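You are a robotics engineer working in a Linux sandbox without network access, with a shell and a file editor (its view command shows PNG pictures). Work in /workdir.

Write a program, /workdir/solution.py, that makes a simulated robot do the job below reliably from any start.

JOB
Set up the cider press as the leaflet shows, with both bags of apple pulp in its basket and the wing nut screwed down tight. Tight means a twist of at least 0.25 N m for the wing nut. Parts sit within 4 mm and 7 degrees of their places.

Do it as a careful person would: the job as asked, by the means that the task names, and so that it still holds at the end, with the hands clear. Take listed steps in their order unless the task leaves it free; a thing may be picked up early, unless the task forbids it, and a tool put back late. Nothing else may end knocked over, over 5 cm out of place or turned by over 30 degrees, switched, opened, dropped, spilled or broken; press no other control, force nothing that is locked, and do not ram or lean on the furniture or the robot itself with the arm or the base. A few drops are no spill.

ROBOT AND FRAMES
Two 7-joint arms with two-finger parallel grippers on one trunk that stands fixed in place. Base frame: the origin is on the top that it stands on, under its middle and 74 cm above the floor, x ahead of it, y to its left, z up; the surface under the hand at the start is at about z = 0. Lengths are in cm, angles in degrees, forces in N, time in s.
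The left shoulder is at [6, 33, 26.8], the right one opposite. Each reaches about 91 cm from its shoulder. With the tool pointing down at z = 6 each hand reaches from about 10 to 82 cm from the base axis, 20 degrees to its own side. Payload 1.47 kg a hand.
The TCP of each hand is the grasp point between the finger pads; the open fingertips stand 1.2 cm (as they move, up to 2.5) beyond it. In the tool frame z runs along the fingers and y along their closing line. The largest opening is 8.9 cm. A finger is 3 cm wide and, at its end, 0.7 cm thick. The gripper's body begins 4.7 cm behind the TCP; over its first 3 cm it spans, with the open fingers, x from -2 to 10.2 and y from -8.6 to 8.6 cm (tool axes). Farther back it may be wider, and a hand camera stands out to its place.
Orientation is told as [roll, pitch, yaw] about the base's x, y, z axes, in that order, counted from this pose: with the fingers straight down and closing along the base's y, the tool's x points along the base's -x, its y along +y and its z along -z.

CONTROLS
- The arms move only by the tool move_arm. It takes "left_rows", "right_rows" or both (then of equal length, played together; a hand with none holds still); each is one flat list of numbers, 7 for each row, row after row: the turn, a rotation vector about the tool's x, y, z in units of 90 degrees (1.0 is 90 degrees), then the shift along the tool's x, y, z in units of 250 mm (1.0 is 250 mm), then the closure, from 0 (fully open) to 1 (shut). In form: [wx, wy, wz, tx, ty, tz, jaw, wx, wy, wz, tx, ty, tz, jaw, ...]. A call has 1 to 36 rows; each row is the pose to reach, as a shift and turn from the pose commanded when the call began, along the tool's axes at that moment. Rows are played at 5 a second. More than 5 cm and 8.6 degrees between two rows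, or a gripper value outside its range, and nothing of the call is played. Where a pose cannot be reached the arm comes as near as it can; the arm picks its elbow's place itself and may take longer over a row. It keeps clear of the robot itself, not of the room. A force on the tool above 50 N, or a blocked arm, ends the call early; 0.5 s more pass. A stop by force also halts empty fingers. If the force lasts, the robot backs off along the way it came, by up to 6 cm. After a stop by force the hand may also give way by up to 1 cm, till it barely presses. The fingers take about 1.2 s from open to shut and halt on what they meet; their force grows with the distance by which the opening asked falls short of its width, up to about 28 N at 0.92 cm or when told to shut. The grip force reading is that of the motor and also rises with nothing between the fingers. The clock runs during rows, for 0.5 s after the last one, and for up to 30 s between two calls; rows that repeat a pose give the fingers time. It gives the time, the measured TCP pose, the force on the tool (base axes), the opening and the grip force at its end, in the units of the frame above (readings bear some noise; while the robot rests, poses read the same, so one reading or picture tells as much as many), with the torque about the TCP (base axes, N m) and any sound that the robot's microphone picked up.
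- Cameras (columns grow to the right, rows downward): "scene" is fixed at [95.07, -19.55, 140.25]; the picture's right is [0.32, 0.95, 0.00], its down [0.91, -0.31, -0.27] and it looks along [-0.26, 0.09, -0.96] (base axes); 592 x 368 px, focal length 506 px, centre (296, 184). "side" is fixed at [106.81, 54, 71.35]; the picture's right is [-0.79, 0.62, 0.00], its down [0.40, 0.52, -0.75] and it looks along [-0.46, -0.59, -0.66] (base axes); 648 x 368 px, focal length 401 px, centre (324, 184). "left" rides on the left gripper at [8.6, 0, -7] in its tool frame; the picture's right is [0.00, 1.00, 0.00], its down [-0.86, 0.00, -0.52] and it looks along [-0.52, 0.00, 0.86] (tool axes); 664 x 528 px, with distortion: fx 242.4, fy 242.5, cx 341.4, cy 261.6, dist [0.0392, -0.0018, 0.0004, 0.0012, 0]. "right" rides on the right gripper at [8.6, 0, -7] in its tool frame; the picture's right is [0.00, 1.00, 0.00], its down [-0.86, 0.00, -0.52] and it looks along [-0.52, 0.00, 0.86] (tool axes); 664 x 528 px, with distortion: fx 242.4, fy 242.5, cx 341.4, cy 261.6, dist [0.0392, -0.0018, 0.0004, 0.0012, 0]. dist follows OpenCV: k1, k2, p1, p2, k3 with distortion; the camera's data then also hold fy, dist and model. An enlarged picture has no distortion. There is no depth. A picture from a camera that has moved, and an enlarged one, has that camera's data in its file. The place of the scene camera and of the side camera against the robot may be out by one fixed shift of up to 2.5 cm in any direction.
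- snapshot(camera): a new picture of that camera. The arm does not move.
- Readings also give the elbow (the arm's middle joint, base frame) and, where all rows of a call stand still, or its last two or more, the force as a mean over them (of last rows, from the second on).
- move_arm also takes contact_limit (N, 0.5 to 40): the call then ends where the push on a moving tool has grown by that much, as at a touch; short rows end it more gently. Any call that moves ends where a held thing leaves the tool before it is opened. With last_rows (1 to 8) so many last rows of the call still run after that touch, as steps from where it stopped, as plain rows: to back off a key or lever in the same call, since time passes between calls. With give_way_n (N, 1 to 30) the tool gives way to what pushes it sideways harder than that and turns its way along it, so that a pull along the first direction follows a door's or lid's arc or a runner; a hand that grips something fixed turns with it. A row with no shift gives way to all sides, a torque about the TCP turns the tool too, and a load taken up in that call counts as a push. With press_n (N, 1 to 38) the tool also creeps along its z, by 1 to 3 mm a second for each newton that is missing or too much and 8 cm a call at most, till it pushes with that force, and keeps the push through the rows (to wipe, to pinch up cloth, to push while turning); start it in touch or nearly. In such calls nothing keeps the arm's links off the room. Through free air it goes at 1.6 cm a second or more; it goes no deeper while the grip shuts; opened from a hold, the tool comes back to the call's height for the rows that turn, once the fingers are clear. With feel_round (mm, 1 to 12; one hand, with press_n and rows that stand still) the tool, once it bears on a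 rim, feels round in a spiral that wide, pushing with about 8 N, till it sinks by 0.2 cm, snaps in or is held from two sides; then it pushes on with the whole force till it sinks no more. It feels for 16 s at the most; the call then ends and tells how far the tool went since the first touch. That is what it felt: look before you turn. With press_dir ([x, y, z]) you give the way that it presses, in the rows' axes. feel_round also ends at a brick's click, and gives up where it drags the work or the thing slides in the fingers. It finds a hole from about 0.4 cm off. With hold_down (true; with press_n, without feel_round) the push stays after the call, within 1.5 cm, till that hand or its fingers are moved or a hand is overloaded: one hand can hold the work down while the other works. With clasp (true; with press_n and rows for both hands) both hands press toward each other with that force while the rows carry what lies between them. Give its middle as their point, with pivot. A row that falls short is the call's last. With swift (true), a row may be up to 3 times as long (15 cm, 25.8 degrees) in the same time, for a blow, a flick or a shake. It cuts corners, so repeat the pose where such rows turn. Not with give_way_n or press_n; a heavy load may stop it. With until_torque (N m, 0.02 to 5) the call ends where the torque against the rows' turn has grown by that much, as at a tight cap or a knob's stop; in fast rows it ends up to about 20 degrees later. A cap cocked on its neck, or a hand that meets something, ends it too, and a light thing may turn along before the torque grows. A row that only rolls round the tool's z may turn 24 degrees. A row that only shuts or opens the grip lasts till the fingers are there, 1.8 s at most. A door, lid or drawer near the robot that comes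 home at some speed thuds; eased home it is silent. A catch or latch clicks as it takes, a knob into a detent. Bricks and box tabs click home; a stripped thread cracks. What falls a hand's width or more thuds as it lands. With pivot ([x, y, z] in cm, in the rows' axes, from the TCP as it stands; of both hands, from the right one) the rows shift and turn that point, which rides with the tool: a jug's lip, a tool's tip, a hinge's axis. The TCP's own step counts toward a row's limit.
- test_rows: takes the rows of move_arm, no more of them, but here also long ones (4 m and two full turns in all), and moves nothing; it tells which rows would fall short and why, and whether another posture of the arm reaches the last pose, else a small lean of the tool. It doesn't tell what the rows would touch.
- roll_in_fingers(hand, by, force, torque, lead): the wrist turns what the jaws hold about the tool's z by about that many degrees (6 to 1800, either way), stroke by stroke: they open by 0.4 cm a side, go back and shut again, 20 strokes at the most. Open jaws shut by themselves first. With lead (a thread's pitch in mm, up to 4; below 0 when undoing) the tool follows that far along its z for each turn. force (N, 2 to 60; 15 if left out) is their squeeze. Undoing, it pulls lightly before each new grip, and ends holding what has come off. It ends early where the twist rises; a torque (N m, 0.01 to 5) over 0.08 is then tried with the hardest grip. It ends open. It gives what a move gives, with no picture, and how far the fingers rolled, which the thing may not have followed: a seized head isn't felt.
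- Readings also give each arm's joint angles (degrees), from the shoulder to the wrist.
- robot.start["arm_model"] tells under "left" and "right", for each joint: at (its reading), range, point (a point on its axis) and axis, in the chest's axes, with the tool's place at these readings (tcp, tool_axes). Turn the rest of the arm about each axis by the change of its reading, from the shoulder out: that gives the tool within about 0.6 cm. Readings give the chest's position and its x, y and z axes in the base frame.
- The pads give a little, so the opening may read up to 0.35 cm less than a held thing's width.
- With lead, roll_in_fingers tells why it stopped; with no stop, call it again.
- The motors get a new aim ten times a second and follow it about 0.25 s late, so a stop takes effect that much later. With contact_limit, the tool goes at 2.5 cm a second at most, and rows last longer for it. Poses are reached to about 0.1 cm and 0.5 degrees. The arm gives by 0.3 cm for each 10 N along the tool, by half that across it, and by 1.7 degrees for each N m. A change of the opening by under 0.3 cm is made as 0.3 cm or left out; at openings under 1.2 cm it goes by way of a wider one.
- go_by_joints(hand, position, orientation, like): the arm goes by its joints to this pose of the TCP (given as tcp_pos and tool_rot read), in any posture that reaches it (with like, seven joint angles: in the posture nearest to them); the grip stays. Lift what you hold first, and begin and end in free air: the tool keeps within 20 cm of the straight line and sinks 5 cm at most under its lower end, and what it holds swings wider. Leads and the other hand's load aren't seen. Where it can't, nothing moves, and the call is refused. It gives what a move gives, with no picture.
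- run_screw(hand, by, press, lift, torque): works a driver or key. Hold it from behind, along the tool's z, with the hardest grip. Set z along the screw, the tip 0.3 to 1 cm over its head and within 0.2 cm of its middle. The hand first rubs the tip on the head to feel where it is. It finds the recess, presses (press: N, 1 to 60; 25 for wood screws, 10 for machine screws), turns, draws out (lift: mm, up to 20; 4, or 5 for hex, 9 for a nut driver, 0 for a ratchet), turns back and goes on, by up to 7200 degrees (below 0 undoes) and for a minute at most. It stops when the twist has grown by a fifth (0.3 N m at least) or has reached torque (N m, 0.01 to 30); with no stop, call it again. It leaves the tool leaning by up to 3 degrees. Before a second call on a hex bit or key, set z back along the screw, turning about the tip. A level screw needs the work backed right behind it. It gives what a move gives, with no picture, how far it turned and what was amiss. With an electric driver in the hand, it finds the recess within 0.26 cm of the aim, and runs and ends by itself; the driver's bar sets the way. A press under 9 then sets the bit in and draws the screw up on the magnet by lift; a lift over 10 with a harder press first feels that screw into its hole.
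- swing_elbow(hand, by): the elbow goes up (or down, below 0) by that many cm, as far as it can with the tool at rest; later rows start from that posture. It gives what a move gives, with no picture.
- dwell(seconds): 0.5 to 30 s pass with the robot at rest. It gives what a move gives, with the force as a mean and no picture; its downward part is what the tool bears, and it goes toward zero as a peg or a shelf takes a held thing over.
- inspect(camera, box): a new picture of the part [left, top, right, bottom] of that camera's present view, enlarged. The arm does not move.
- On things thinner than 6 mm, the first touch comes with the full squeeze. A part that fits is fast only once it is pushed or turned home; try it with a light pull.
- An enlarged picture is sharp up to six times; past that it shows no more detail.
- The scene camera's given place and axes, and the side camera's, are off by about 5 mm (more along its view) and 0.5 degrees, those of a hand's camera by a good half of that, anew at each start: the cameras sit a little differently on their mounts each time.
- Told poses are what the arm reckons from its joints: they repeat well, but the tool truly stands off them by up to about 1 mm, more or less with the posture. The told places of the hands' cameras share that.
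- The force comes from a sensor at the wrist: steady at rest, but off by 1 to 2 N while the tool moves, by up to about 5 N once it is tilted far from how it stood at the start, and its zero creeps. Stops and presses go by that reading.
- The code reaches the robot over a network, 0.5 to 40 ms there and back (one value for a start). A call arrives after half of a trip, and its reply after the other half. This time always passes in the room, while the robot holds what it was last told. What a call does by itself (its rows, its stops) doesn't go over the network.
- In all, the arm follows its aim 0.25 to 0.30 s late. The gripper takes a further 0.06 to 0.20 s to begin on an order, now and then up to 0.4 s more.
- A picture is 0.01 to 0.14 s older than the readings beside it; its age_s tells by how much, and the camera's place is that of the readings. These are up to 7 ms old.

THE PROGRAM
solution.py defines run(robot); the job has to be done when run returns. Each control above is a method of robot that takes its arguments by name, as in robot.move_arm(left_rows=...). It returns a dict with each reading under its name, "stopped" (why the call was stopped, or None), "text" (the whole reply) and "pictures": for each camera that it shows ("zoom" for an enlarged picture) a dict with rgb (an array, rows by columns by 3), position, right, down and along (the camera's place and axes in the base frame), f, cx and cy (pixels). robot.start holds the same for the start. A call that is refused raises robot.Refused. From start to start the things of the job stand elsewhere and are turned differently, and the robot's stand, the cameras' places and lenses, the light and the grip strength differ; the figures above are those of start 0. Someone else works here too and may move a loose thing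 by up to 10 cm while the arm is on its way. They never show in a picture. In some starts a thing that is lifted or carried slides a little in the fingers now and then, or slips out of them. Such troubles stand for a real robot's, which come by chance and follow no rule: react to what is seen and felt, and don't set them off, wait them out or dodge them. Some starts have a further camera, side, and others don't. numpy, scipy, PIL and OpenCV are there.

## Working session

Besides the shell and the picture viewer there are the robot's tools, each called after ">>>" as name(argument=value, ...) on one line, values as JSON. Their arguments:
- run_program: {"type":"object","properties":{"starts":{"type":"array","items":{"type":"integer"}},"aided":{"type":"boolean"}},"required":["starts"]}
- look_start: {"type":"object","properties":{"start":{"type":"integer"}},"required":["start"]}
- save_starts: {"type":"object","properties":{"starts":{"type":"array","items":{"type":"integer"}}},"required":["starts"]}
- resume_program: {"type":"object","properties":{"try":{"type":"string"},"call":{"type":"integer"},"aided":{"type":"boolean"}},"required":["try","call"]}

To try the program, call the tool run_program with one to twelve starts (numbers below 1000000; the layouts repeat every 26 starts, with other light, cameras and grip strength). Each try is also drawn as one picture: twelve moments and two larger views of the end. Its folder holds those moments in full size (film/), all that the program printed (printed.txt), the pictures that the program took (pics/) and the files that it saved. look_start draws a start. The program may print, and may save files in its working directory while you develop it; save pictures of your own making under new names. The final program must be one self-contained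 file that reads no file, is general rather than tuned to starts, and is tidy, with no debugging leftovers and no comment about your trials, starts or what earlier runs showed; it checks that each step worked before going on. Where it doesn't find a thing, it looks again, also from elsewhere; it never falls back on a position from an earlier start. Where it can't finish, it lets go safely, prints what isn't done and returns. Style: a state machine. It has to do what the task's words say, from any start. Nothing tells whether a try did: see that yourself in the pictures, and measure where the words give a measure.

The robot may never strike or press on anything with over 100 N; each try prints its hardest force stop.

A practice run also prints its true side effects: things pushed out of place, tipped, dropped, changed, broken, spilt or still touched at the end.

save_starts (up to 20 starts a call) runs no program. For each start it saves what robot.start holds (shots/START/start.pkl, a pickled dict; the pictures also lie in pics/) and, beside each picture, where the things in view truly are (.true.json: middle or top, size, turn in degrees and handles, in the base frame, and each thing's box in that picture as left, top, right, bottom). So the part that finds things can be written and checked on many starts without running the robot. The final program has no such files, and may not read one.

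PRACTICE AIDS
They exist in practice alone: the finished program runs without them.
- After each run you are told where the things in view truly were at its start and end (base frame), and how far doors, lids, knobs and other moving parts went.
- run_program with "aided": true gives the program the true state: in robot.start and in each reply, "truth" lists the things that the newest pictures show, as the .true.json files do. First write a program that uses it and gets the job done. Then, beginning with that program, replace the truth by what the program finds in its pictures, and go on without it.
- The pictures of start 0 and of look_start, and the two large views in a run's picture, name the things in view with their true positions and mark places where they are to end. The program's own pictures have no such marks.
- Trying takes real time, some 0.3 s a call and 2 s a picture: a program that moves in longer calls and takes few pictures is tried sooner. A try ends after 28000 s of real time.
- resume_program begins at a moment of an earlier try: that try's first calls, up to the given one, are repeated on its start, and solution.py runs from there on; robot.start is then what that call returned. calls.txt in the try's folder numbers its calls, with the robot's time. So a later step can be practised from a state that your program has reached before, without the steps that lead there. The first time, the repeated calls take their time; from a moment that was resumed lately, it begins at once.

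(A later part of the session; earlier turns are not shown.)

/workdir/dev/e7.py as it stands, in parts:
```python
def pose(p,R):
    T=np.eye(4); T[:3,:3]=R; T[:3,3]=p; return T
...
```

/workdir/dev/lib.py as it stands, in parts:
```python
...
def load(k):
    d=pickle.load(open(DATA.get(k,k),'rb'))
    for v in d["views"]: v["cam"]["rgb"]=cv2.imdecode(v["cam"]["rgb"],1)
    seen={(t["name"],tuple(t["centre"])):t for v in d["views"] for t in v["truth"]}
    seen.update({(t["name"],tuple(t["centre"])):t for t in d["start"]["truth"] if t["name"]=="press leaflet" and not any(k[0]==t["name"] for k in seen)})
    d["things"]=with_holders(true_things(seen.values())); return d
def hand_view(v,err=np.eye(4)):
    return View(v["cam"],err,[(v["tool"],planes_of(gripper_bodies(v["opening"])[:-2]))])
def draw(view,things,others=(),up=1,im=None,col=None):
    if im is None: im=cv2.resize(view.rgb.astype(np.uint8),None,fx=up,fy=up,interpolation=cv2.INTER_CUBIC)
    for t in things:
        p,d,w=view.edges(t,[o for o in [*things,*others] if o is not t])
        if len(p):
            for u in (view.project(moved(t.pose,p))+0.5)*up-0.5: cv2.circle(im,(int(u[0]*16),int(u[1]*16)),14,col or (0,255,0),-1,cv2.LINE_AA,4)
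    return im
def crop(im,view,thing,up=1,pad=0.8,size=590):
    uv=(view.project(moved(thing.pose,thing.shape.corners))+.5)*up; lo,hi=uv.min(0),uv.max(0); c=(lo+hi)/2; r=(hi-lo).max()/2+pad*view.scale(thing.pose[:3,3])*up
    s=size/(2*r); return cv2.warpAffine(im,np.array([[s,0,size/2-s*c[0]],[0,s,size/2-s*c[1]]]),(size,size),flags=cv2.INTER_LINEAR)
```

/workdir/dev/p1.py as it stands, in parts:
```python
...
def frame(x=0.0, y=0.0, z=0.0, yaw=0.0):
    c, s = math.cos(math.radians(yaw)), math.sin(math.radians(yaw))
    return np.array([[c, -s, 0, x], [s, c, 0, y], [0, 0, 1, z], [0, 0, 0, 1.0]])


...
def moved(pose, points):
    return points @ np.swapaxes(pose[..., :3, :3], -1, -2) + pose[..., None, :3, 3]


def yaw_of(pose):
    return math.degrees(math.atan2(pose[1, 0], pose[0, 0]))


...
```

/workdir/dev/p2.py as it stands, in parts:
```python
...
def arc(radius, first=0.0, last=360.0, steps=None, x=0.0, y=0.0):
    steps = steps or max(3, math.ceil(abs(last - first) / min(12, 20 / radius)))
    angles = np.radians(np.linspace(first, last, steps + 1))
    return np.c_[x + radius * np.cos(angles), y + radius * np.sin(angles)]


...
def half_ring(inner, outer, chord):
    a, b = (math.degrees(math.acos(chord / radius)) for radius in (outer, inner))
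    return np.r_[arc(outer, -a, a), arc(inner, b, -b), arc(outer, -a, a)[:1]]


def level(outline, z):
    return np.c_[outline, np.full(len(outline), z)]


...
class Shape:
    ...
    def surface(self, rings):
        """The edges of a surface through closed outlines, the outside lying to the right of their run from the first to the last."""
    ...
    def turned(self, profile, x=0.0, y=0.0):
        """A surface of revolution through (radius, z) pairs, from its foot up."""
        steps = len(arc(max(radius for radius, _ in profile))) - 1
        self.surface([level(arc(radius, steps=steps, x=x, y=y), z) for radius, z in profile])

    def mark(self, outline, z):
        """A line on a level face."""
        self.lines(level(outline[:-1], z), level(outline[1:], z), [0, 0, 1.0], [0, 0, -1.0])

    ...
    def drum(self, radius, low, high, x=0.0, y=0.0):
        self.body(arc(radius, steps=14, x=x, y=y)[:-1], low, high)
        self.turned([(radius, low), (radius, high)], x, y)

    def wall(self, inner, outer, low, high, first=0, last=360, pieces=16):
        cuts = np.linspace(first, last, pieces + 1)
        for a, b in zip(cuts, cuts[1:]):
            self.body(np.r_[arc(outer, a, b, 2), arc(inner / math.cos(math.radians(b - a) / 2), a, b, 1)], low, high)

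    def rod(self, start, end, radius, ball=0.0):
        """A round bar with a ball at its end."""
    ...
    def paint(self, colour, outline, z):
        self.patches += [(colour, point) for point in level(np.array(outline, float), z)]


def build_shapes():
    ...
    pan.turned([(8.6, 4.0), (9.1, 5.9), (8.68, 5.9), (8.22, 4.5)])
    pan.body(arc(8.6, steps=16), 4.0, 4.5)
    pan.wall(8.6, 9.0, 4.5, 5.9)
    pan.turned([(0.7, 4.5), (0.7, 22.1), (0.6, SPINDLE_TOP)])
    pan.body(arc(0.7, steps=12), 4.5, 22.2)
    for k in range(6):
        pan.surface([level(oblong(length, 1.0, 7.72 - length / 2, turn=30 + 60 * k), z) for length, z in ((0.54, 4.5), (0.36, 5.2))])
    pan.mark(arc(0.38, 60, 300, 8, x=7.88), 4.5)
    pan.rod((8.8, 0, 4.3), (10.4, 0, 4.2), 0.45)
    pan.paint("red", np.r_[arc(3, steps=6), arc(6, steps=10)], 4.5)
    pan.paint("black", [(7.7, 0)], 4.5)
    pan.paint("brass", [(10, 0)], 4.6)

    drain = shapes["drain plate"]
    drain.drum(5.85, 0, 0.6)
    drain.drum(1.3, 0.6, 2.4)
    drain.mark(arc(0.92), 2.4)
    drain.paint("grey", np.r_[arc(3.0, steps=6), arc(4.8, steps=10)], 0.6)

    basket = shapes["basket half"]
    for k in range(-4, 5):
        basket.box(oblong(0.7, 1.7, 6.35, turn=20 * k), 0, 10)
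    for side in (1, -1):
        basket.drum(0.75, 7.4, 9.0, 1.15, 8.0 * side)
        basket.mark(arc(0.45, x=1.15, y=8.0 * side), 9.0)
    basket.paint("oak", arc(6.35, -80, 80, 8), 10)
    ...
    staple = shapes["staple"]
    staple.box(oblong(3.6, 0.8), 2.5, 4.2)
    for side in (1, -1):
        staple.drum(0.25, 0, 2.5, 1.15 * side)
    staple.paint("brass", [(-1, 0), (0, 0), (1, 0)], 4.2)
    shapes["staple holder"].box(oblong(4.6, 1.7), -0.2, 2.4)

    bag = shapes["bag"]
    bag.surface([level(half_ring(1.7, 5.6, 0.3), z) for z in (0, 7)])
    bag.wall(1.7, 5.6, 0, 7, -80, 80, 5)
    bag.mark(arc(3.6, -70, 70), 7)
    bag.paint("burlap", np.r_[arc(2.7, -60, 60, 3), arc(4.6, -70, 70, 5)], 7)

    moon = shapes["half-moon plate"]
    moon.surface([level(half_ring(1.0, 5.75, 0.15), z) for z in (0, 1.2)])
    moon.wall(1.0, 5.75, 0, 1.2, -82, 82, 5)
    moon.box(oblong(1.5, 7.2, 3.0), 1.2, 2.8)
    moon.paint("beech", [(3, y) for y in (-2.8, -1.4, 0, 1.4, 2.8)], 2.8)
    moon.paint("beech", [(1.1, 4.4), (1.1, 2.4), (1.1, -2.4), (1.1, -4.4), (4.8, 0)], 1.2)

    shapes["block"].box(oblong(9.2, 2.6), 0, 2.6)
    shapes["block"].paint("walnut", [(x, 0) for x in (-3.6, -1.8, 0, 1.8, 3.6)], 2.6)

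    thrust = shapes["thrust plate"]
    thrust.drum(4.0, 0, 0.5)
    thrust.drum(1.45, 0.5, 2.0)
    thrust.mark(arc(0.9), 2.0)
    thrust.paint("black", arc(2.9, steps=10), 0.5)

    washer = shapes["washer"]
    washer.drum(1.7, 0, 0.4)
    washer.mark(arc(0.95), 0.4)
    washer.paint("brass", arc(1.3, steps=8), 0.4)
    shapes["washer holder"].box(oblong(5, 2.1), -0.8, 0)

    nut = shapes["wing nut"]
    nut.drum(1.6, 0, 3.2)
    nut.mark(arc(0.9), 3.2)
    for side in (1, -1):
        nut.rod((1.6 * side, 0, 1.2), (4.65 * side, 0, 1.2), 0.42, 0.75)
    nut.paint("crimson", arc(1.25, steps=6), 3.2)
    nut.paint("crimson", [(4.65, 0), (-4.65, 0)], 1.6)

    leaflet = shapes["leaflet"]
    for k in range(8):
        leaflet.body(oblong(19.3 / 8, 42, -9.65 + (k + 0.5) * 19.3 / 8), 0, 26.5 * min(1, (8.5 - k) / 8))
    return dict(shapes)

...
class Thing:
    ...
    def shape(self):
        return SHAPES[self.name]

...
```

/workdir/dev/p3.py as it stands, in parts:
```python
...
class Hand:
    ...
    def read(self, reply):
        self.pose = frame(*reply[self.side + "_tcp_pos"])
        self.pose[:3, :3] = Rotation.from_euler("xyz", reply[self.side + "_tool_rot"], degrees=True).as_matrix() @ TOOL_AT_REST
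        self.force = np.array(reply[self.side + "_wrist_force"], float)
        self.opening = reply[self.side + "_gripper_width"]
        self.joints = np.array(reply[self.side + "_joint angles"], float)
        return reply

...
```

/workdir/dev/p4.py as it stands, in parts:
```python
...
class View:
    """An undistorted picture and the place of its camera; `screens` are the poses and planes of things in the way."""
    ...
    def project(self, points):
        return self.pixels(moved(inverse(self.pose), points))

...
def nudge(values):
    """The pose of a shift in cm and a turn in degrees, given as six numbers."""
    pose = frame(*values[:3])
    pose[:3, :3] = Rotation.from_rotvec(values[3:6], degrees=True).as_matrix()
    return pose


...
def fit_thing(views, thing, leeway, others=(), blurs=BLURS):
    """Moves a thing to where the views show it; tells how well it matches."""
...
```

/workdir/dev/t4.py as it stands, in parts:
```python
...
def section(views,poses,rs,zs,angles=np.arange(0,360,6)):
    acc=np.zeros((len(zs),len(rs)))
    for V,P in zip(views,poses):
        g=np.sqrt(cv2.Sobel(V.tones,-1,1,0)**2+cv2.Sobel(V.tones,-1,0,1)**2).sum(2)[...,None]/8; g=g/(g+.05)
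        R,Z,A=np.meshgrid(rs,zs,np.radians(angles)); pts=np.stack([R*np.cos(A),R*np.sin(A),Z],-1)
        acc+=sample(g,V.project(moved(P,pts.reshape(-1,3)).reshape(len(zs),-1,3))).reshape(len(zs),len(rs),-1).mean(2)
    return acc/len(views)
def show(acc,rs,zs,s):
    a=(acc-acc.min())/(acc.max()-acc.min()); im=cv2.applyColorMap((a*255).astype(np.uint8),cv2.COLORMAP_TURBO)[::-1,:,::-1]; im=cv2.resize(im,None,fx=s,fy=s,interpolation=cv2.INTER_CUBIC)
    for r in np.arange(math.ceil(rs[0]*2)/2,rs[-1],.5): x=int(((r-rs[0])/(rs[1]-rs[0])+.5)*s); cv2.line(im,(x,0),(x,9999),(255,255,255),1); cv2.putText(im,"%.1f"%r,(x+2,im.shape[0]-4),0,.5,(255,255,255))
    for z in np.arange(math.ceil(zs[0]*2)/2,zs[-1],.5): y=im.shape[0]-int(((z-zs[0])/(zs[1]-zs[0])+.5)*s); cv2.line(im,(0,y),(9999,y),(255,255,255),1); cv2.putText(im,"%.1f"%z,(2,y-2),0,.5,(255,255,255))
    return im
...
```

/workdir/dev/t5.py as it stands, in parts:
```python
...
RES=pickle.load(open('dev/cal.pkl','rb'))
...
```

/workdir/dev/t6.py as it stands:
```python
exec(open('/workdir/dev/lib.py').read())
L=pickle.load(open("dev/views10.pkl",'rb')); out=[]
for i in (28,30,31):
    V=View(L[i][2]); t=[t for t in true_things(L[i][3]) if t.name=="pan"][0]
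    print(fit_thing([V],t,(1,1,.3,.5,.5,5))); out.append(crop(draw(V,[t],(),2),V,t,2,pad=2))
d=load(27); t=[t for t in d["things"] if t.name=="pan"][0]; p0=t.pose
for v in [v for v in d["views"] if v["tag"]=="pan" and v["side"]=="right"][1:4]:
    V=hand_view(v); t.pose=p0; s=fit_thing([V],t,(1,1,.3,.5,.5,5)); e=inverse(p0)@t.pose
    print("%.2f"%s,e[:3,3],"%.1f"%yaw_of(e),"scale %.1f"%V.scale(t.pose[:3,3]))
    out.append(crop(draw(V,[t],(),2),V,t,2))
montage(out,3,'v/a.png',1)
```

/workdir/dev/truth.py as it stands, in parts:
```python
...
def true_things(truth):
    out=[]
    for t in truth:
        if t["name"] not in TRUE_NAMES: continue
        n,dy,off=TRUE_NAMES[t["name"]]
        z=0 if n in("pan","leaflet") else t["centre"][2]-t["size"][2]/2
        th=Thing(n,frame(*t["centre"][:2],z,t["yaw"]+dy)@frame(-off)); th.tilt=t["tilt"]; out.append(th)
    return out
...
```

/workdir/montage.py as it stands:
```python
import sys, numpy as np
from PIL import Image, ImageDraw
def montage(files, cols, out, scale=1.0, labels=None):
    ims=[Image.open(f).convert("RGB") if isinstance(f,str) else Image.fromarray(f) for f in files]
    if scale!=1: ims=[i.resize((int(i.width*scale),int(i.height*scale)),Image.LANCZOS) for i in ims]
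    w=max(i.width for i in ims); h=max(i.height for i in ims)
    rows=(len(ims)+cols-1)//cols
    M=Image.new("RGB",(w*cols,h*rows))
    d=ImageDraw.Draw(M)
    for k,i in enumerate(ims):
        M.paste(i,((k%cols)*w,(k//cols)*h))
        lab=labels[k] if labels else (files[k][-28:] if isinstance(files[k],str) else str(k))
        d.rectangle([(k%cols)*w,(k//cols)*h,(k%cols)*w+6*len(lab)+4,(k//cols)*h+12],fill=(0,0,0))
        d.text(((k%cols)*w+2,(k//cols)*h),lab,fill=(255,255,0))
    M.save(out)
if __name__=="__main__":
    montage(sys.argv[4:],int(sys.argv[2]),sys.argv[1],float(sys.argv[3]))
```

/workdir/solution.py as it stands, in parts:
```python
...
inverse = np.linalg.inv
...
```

View /workdir/v/a.png

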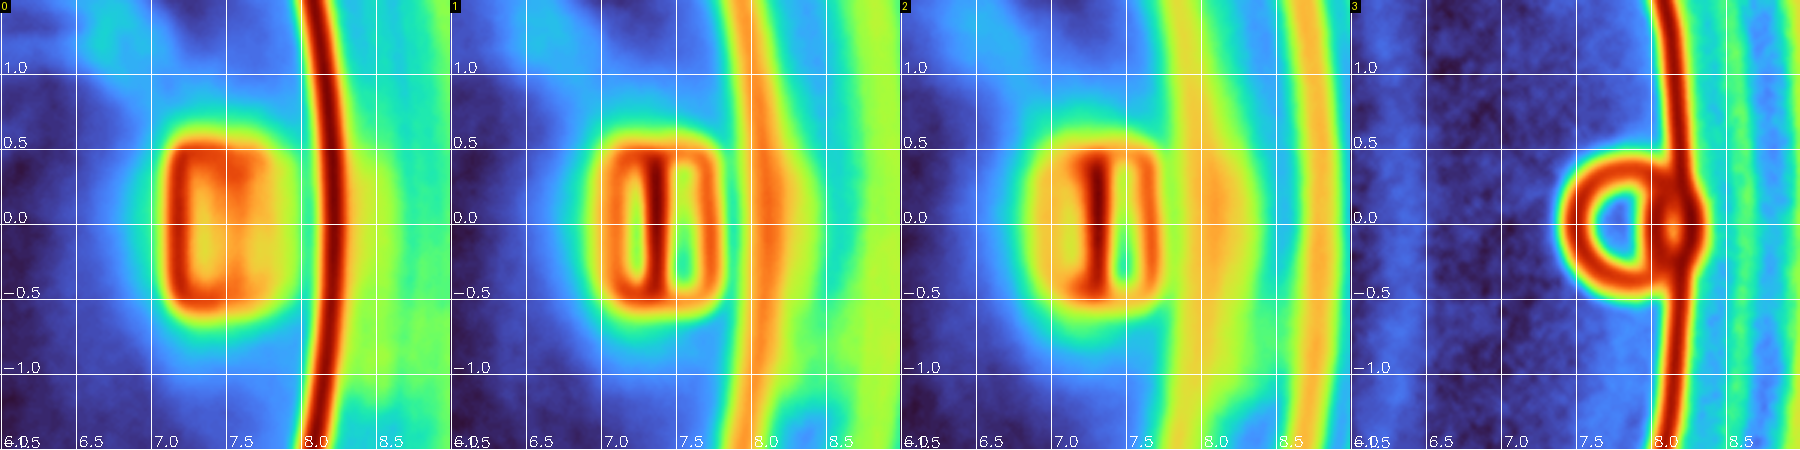

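```bash
cd /workdir && python3 - <<'E'
import pickle
L=pickle.load(open("dev/views10.pkl",'rb')); print([type(x) for x in L[28]], [x for x in L[28] if not(isinstance(x,dict) and 'rgb' in x)])
E
sed -i 's/V=View(L\[i\]\[2\]); t=\[t for t in true_things(L\[i\]\[3\]) if t.name=="pan"\]\[0\]/V=View([x for x in L[i] if isinstance(x,dict) and "rgb" in x][0]); t=Thing("pan",frame(54.0,1.7,0,2))/' dev/t6.py; python3 dev/t6.py
```

```text
[<class 'str'>, <class 'int'>, <class 'dict'>, <class 'dict'>] ['press pan', 0, {'name': 'press pan', 'centre': [54.5, 1.7, 11.1], 'size': [18.2, 20.6, 22.6], 'yaw': 92.0, 'tilt': 0, 'foot_top_z': [-0.2, 22.4]}]
0.8776319747140461
0.8466810986752279
0.29361597349906265
0.86 [-0.27  0.18 -0.1 ] -0.3 scale 19.8
0.89 [-0.28  0.26 -0.14] -0.4 scale 20.9
0.87 [-0.24  0.21 -0.16] -0.4 scale 20.1
```

View /workdir/v/a.png

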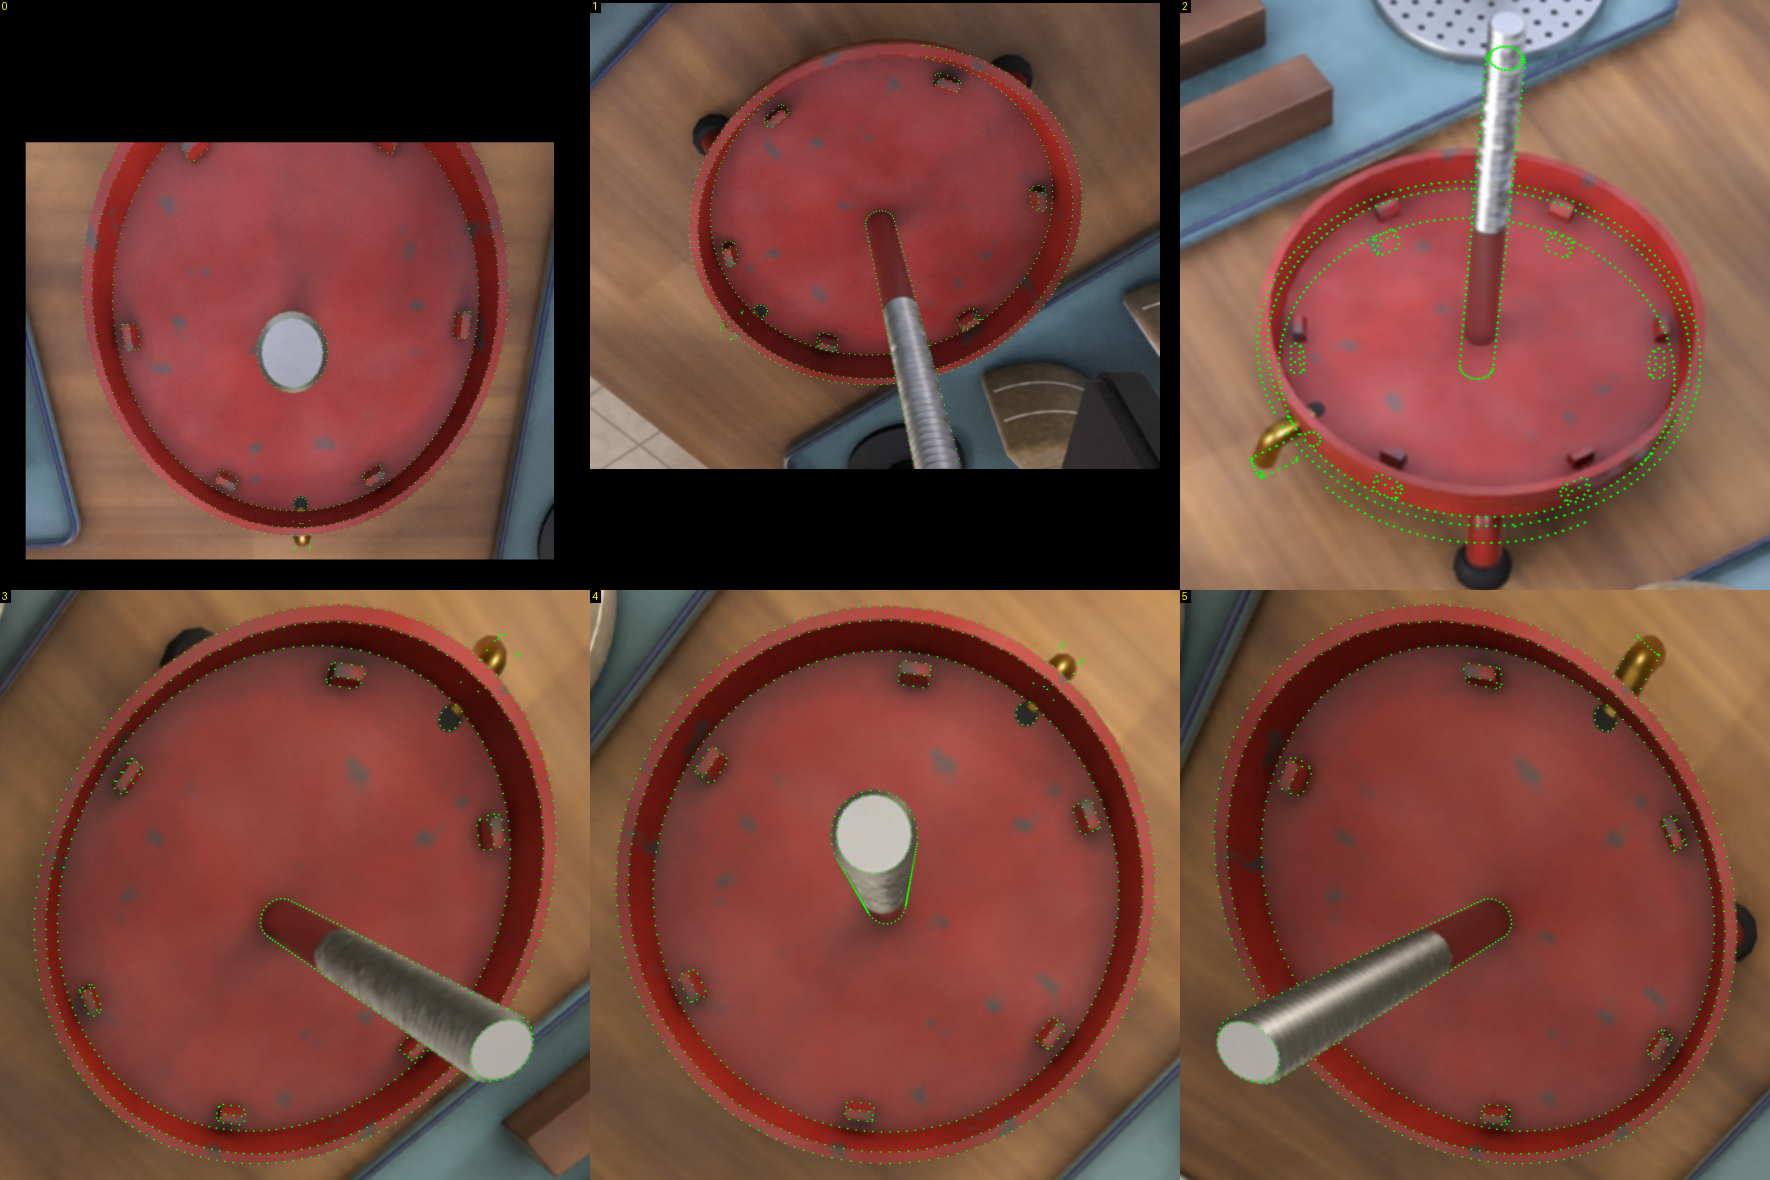

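```bash
cd /workdir && sed -i 's/pan.rod((8.8, 0, 4.3), (10.4, 0, 4.2), 0.45)/pan.rod((8.6, 0, 4.3), (10.2, 0, 3.8), 0.45, 0.5)/' dev/p2.py && cat > dev/t7.py <<'E'
exec(open('/workdir/dev/t5.py').read().split('if __name__')[0])
def pre_views(keys=None):
  for k in keys or sorted(DATA):
    d=load(k); x,p=RES[k]
    for v in d["views"]:
        if not v["tag"].endswith("pre"): continue
        n=v["tag"][:-4]; V=hand_view(v,nudge(x[:6] if v["side"]=="left" else x[6:12]))
        t=min([t for t in d["things"] if t.name==n],key=lambda t:np.linalg.norm(V.project(moved(t.pose,t.shape.corners)).mean(0)-V.size/2))
        yield k,n,V,Thing(n,t.pose.copy()),[o for o in d["things"] if o is not t and np.linalg.norm(o.pose[:2,3]-t.pose[:2,3])<15],v
if __name__=="__main__":
  S={}; acc={}
  SEC={"drain plate":((0,6.5),(-.5,3),np.arange(0,360,10)),"thrust plate":((0,4.5),(-.5,3),np.arange(0,360,10)),"washer":((0,2.5),(-.5,1.2),np.arange(0,360,10)),"wing nut":((0,2.5),(-.5,4),np.arange(0,360,10)),"bag":((1,6.5),(-.5,8),np.arange(-60,61,5)),"half-moon plate":((.5,6.5),(-.5,2),np.arange(-70,71,5))}
  for k,n,V,t,others,v in pre_views():
    p0=t.pose; s=fit_thing([V],t,(.5,.5,0,0,0,0 if n in("washer","drain plate","thrust plate") else 3),others,(.2,.15,.1,.08,.06,.06)); e=np.linalg.inv(frame(*p0[:3,3]))@t.pose
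    S.setdefault(n,[]).append([s,*e[:2,3],*(inverse(p0)@t.pose)[:2,3],yaw_of(inverse(p0)@t.pose)])
    if n in SEC:
        (r0,r1),(z0,z1),an=SEC[n]; rs=np.arange(r0,r1,.025); zs=np.arange(z0,z1,.025)
        acc.setdefault(n,[0,rs,zs])[0]+=section([V],[t.pose],rs,zs,an)
  for n,a in S.items(): a=np.array(a); print(n,len(a),"mean",a.mean(0),"sd",a.std(0),"min s %.2f"%a[:,0].min())
  ims=[show(a,rs,zs,max(2,min(5,int(min(590/len(rs),590/len(zs)))))) for a,rs,zs in acc.values()]
  ims=[cv2.copyMakeBorder(i,0,max(0,680-i.shape[0]),0,max(0,590-i.shape[1]),0)[:680,:590] for i in ims]
  montage(ims,3,'v/a.png',1,list(acc))
E
python3 dev/t7.py
```

```text
Traceback (most recent call last):
  File "/workdir/dev/t7.py", line 1, in <module>
    exec(open('/workdir/dev/t5.py').read().split('if __name__')[0])
    ~~~~^^^^^^^^^^^^^^^^^^^^^^^^^^^^^^^^^^^^^^^^^^^^^^^^^^^^^^^^^^^
  File "<string>", line 1
    exec(open('/workdir/dev/t4.py').read().split('
                                                 ^
SyntaxError: unterminated string literal (detected at line 1)
```

View /workdir/v/a.png

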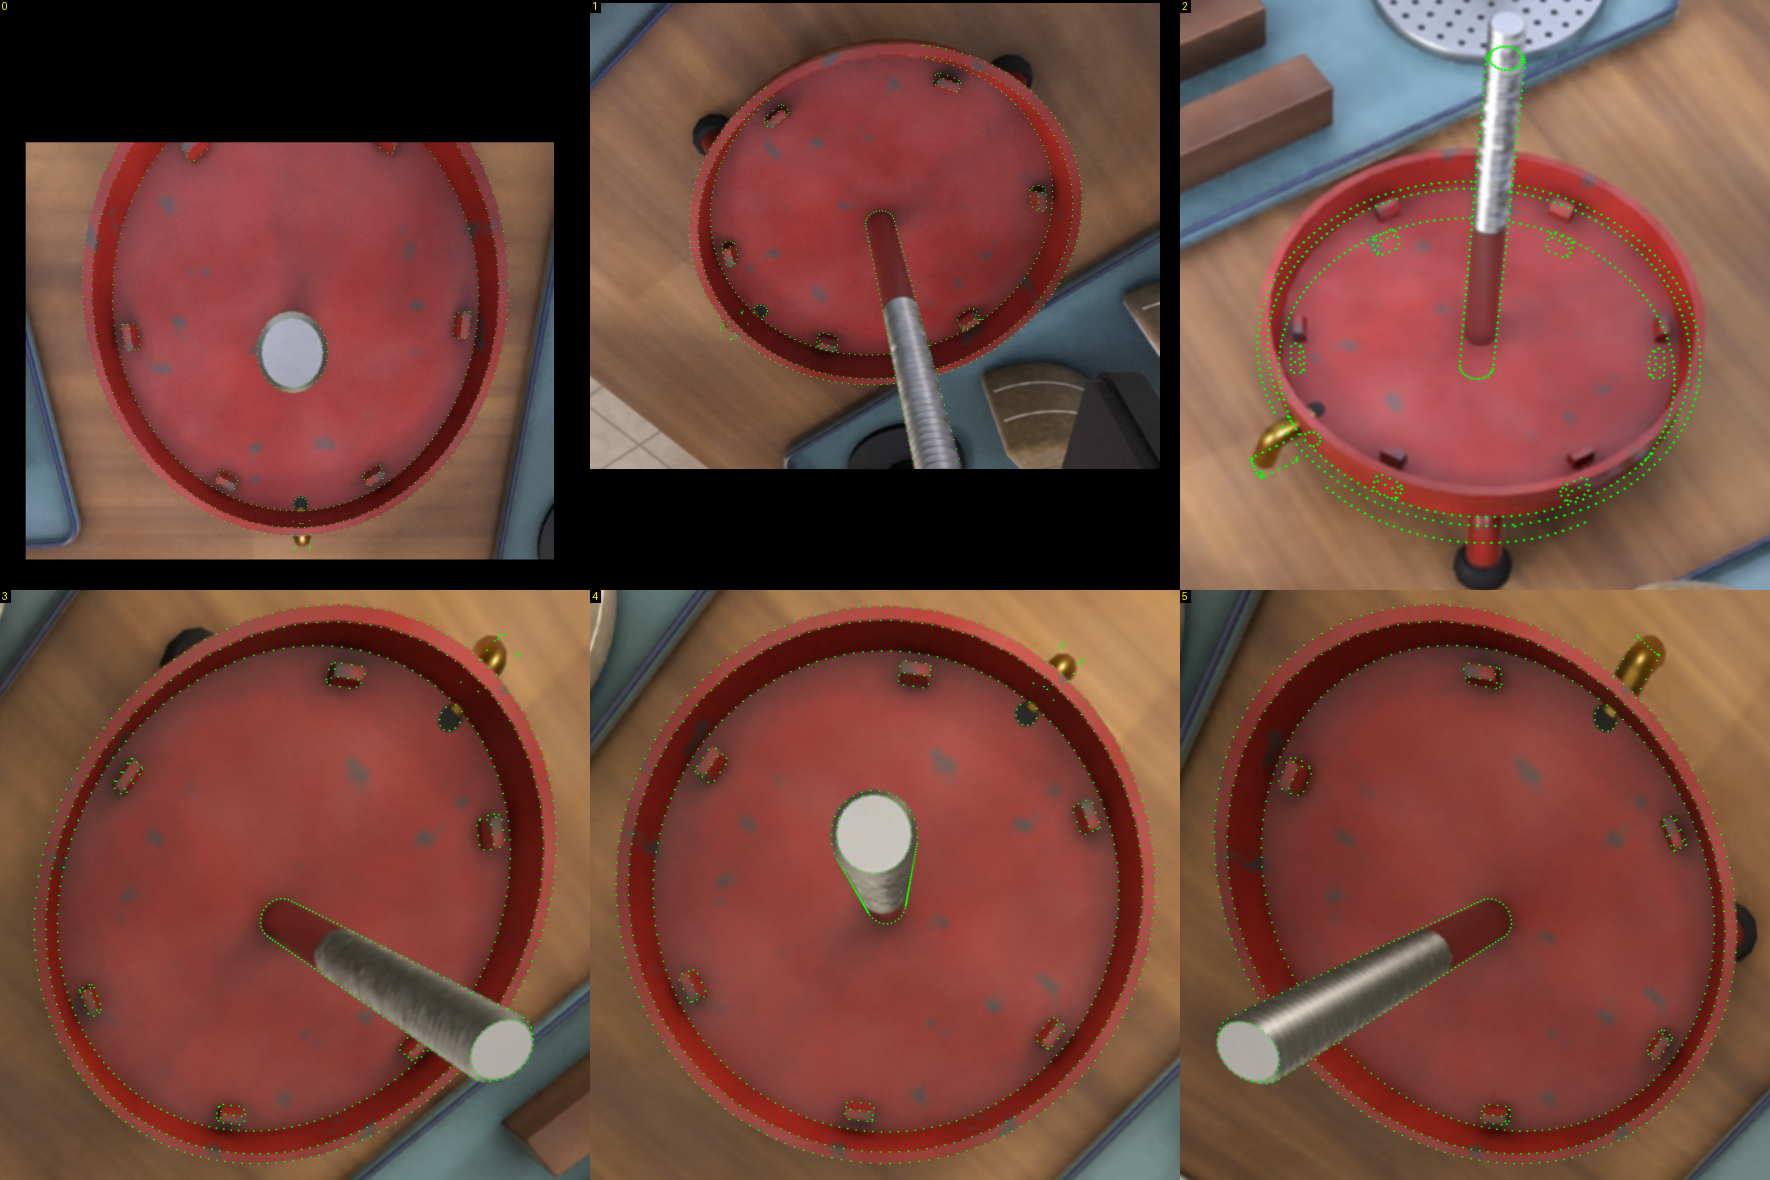

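```bash
cd /workdir && python3 - <<'E'
def body(f): return open(f).read().split("\n",1)[1].split('\nif __name__')[0]+"\n"
lib=open('dev/lib.py').read()+body('dev/t4.py')+body('dev/t5.py')+body('dev/t7.py')
t7="exec(open('/workdir/dev/lib.py').read())\nif 1:"+open('dev/t7.py').read().split('if __name__=="__main__":')[1]
open('dev/lib.py','w').write(lib); open('dev/t7.py','w').write(t7)
E
python3 dev/t7.py
```

```text
thrust plate 10 mean [ 0.75  0.    0.02 -0.01 -0.01  0.  ] sd [0.03 0.08 0.07 0.07 0.07 0.  ] min s 0.70
bag 20 mean [ 0.45 -0.1  -0.09  0.11  0.06  0.44] sd [0.03 0.1  0.09 0.09 0.11 0.59] min s 0.38
washer 10 mean [ 0.74 -0.03  0.02 -0.04  0.03 -0.  ] sd [0.02 0.06 0.09 0.08 0.07 0.  ] min s 0.69
half-moon plate 18 mean [ 0.75 -0.03  0.02  0.04 -0.    0.02] sd [0.03 0.09 0.09 0.09 0.08 0.33] min s 0.70
wing nut 10 mean [ 0.72 -0.03  0.04  0.05  0.03  0.03] sd [0.02 0.09 0.07 0.07 0.09 0.2 ] min s 0.66
block 20 mean [ 0.86  0.02  0.    0.02  0.   -0.  ] sd [0.05 0.08 0.08 0.08 0.08 0.34] min s 0.74
drain plate 10 mean [ 0.41 -0.02  0.03  0.02  0.02 -0.  ] sd [0.06 0.06 0.07 0.07 0.06 0.  ] min s 0.30
staple 19 mean [ 0.7   0.04 -0.01  0.04 -0.01 -0.01] sd [0.05 0.06 0.04 0.06 0.04 0.15] min s 0.60
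basket half 20 mean [ 0.6  -0.05  0.04  0.05 -0.02 -0.08] sd [0.03 0.05 0.08 0.04 0.08 0.33] min s 0.55
```

View /workdir/v/a.png

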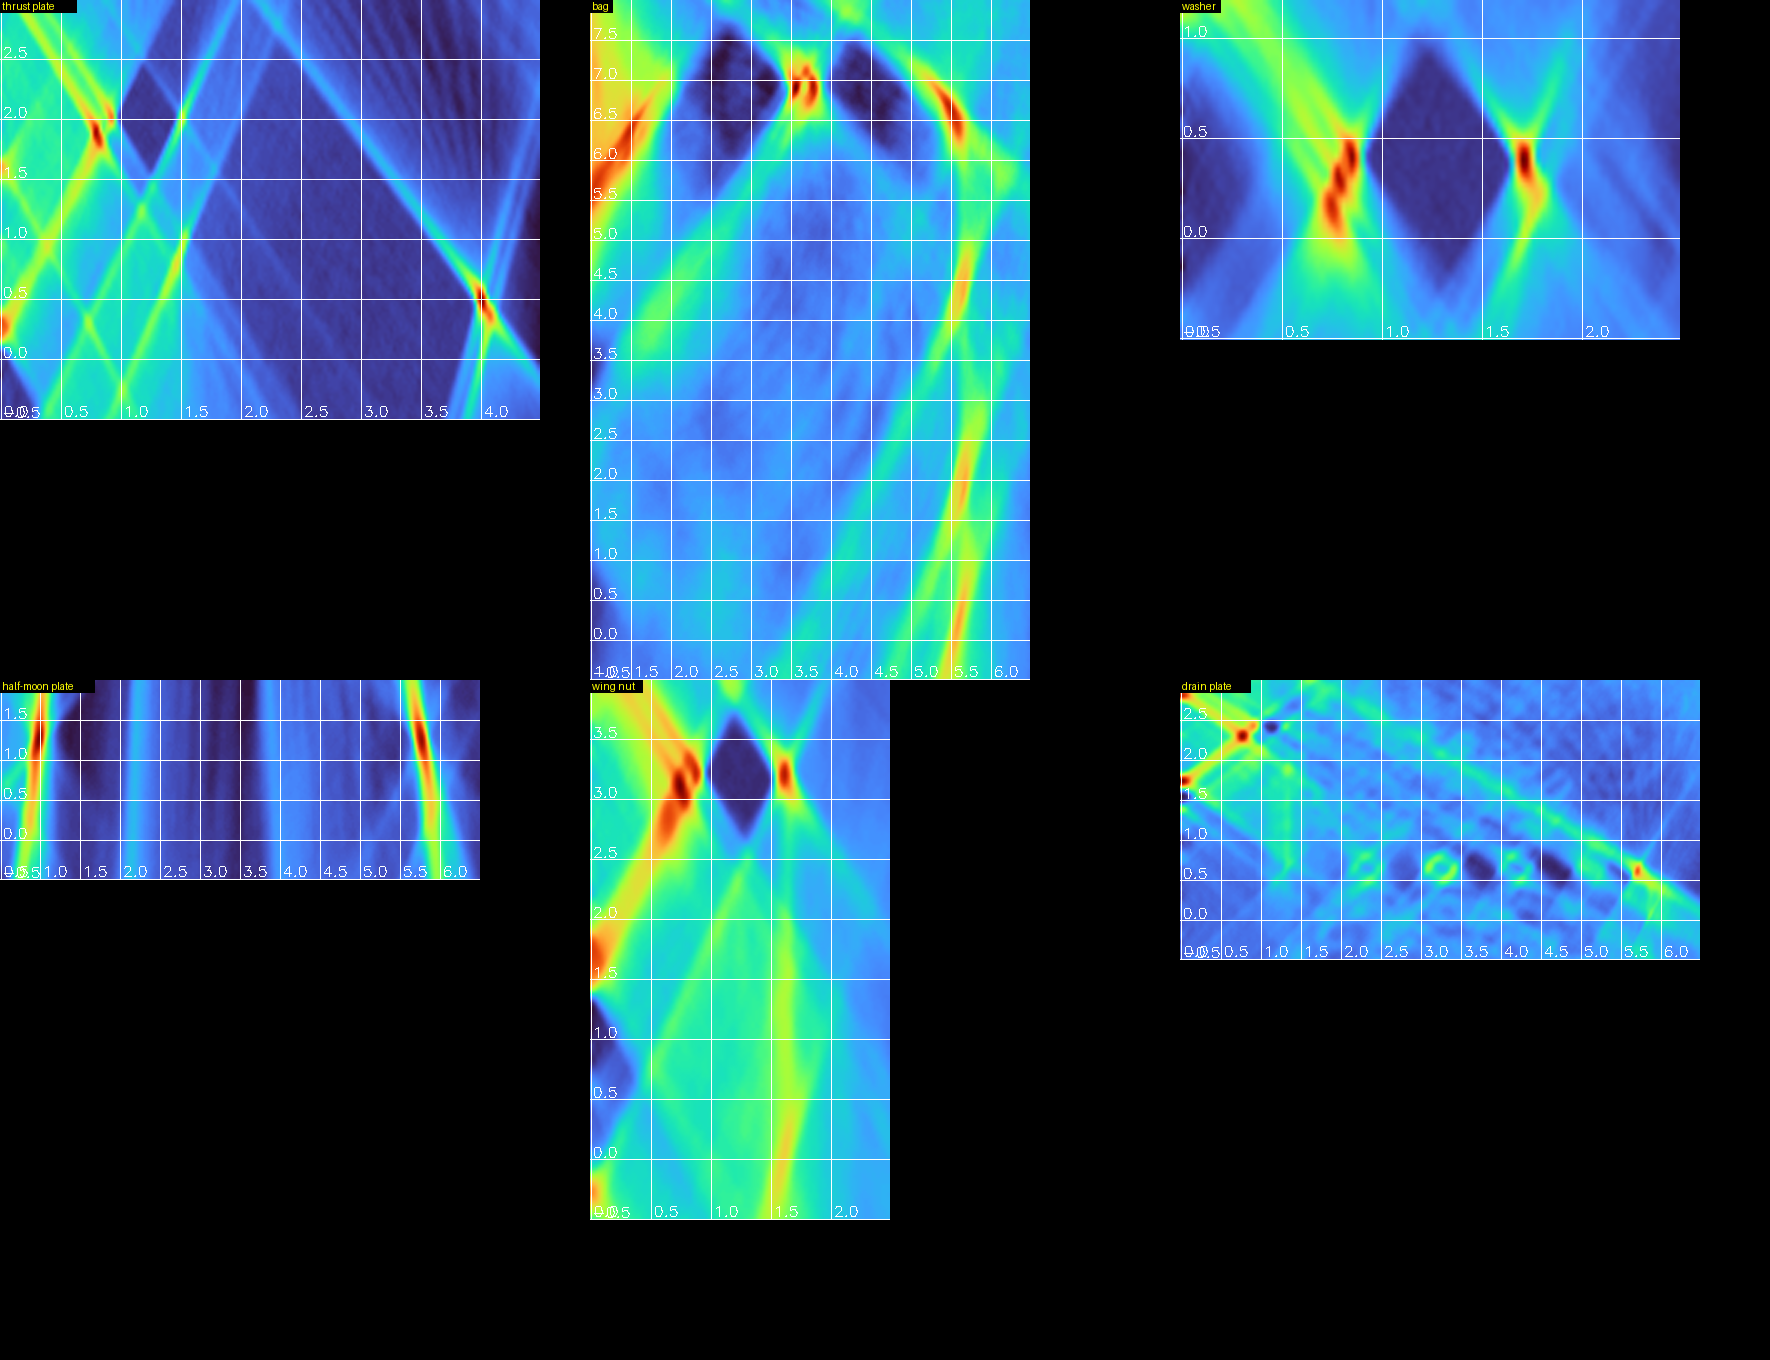

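```bash
cd /workdir && python3 - <<'E'
s=open('dev/p2.py').read()
def rep(a,b):
    global s
    assert a in s,a
    s=s.replace(a,b)
rep("    return np.r_[arc(outer, -a, a), arc(inner, b, -b), arc(outer, -a, a)[:1]]","    return np.r_[arc(outer, -a, a, 44), arc(inner, b, -b, 12), arc(outer, -a, a)[:1]]")
rep('''    drain.drum(5.85, 0, 0.6)
    drain.drum(1.3, 0.6, 2.4)
    drain.mark(arc(0.92), 2.4)
    drain.paint("grey", np.r_[arc(3.0, steps=6), arc(4.8, steps=10)], 0.6)''','''    drain.turned([(5.85, 0), (5.7, 0.6)])
    drain.body(arc(5.7, steps=16), 0, 0.6)
    drain.drum(1.3, 0.6, 2.4)
    drain.mark(arc(0.77), 2.32)
    drain.paint("grey", np.r_[arc(3.7, steps=6), arc(4.65, steps=10)], 0.6)''')
rep('''    bag.surface([level(half_ring(1.7, 5.6, 0.3), z) for z in (0, 7)])
    bag.wall(1.7, 5.6, 0, 7, -80, 80, 5)
    bag.mark(arc(3.6, -70, 70), 7)''','''    bag.surface([level(half_ring(1.7 + inset, 5.6 - inset, 0.3 + inset), z) for inset, z in ((0.05, 0.1), (0, 6.5), (0.1, 6.75), (0.35, 6.9))])
    bag.wall(1.8, 5.55, 0, 6.8, -80, 80, 5)
    for radius, z in ((3.53, 6.95), (3.79, 6.95), (5.65, 4.5), (5.65, 2.3)):
        bag.mark(arc(radius, -62, 62), z)''')
rep('''    thrust.drum(4.0, 0, 0.5)
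    thrust.drum(1.45, 0.5, 2.0)
    thrust.mark(arc(0.9), 2.0)''','''    thrust.drum(4.0, 0, 0.5)
    thrust.drum(1.5, 0.9, 2.0)
    thrust.mark(arc(0.8), 1.94)''')
rep("washer.mark(arc(0.95), 0.4)","washer.mark(arc(0.84), 0.4)")
rep("nut.mark(arc(0.9), 3.2)","nut.mark(arc(0.8), 3.15)")
rep("nut.rod((1.6 * side, 0, 1.2), (4.65 * side, 0, 1.2), 0.42, 0.75)","nut.rod((1.6 * side, 0, 1.6), (4.65 * side, 0, 1.6), 0.42, 0.75)")
open('dev/p2.py','w').write(s)
E
cat > dev/t8.py <<'E'
exec(open('/workdir/dev/lib.py').read())
want=dict(a.split(":") for a in sys.argv[2].split(",")); out=[]
for k,n,V,t,others,v in pre_views([int(a) for a in sys.argv[1].split(",")]):
    if int(want.get(n,0))>0:
        want[n]=int(want[n])-1
        p0=t.pose; s=fit_thing([V],t,(.5,.5,0,0,0,3),others,(.2,.15,.1,.08,.06,.06)); print(k,n,"%.2f"%s,(inverse(p0)@t.pose)[:2,3])
        ts=[t]+([Thing(n+" holder",t.pose)] if n=="staple" else [o for o in others if o.name==n+" holder"])
        out.append(crop(draw(V,ts,[o for o in others if "holder" not in o.name],2),V,t,2,pad=1.5))
L=pickle.load(open("dev/views10.pkl",'rb'))
for i in [int(a) for a in sys.argv[3].split(",")]:
    V=View(L[i][2]); t=true_things([L[i][3]])[0]; print(L[i][0],fit_thing([V],t,(1,1,.3,0,0,3))); out.append(crop(draw(V,[t]+([Thing("staple holder",t.pose)] if t.name=="staple" else []),(),2),V,t,2))
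montage(out,3,'v/a.png',1)
E
python3 dev/t8.py 27 "bag:1,drain plate:1,wing nut:1,staple:1,washer:1" 11,12,15,20
```

```text
27 bag 0.77 [-0.05  0.18]
27 washer 0.92 [-0.04  0.06]
27 wing nut 0.74 [ 0.03 -0.  ]
27 drain plate 0.66 [0.1  0.02]
27 staple 0.73 [0.04 0.04]
basket half 0.6329871053889213
lock staple 0.4744513297646776
apple pulp bag 0.8049919691182551
wing nut 0.6197609871365369
```

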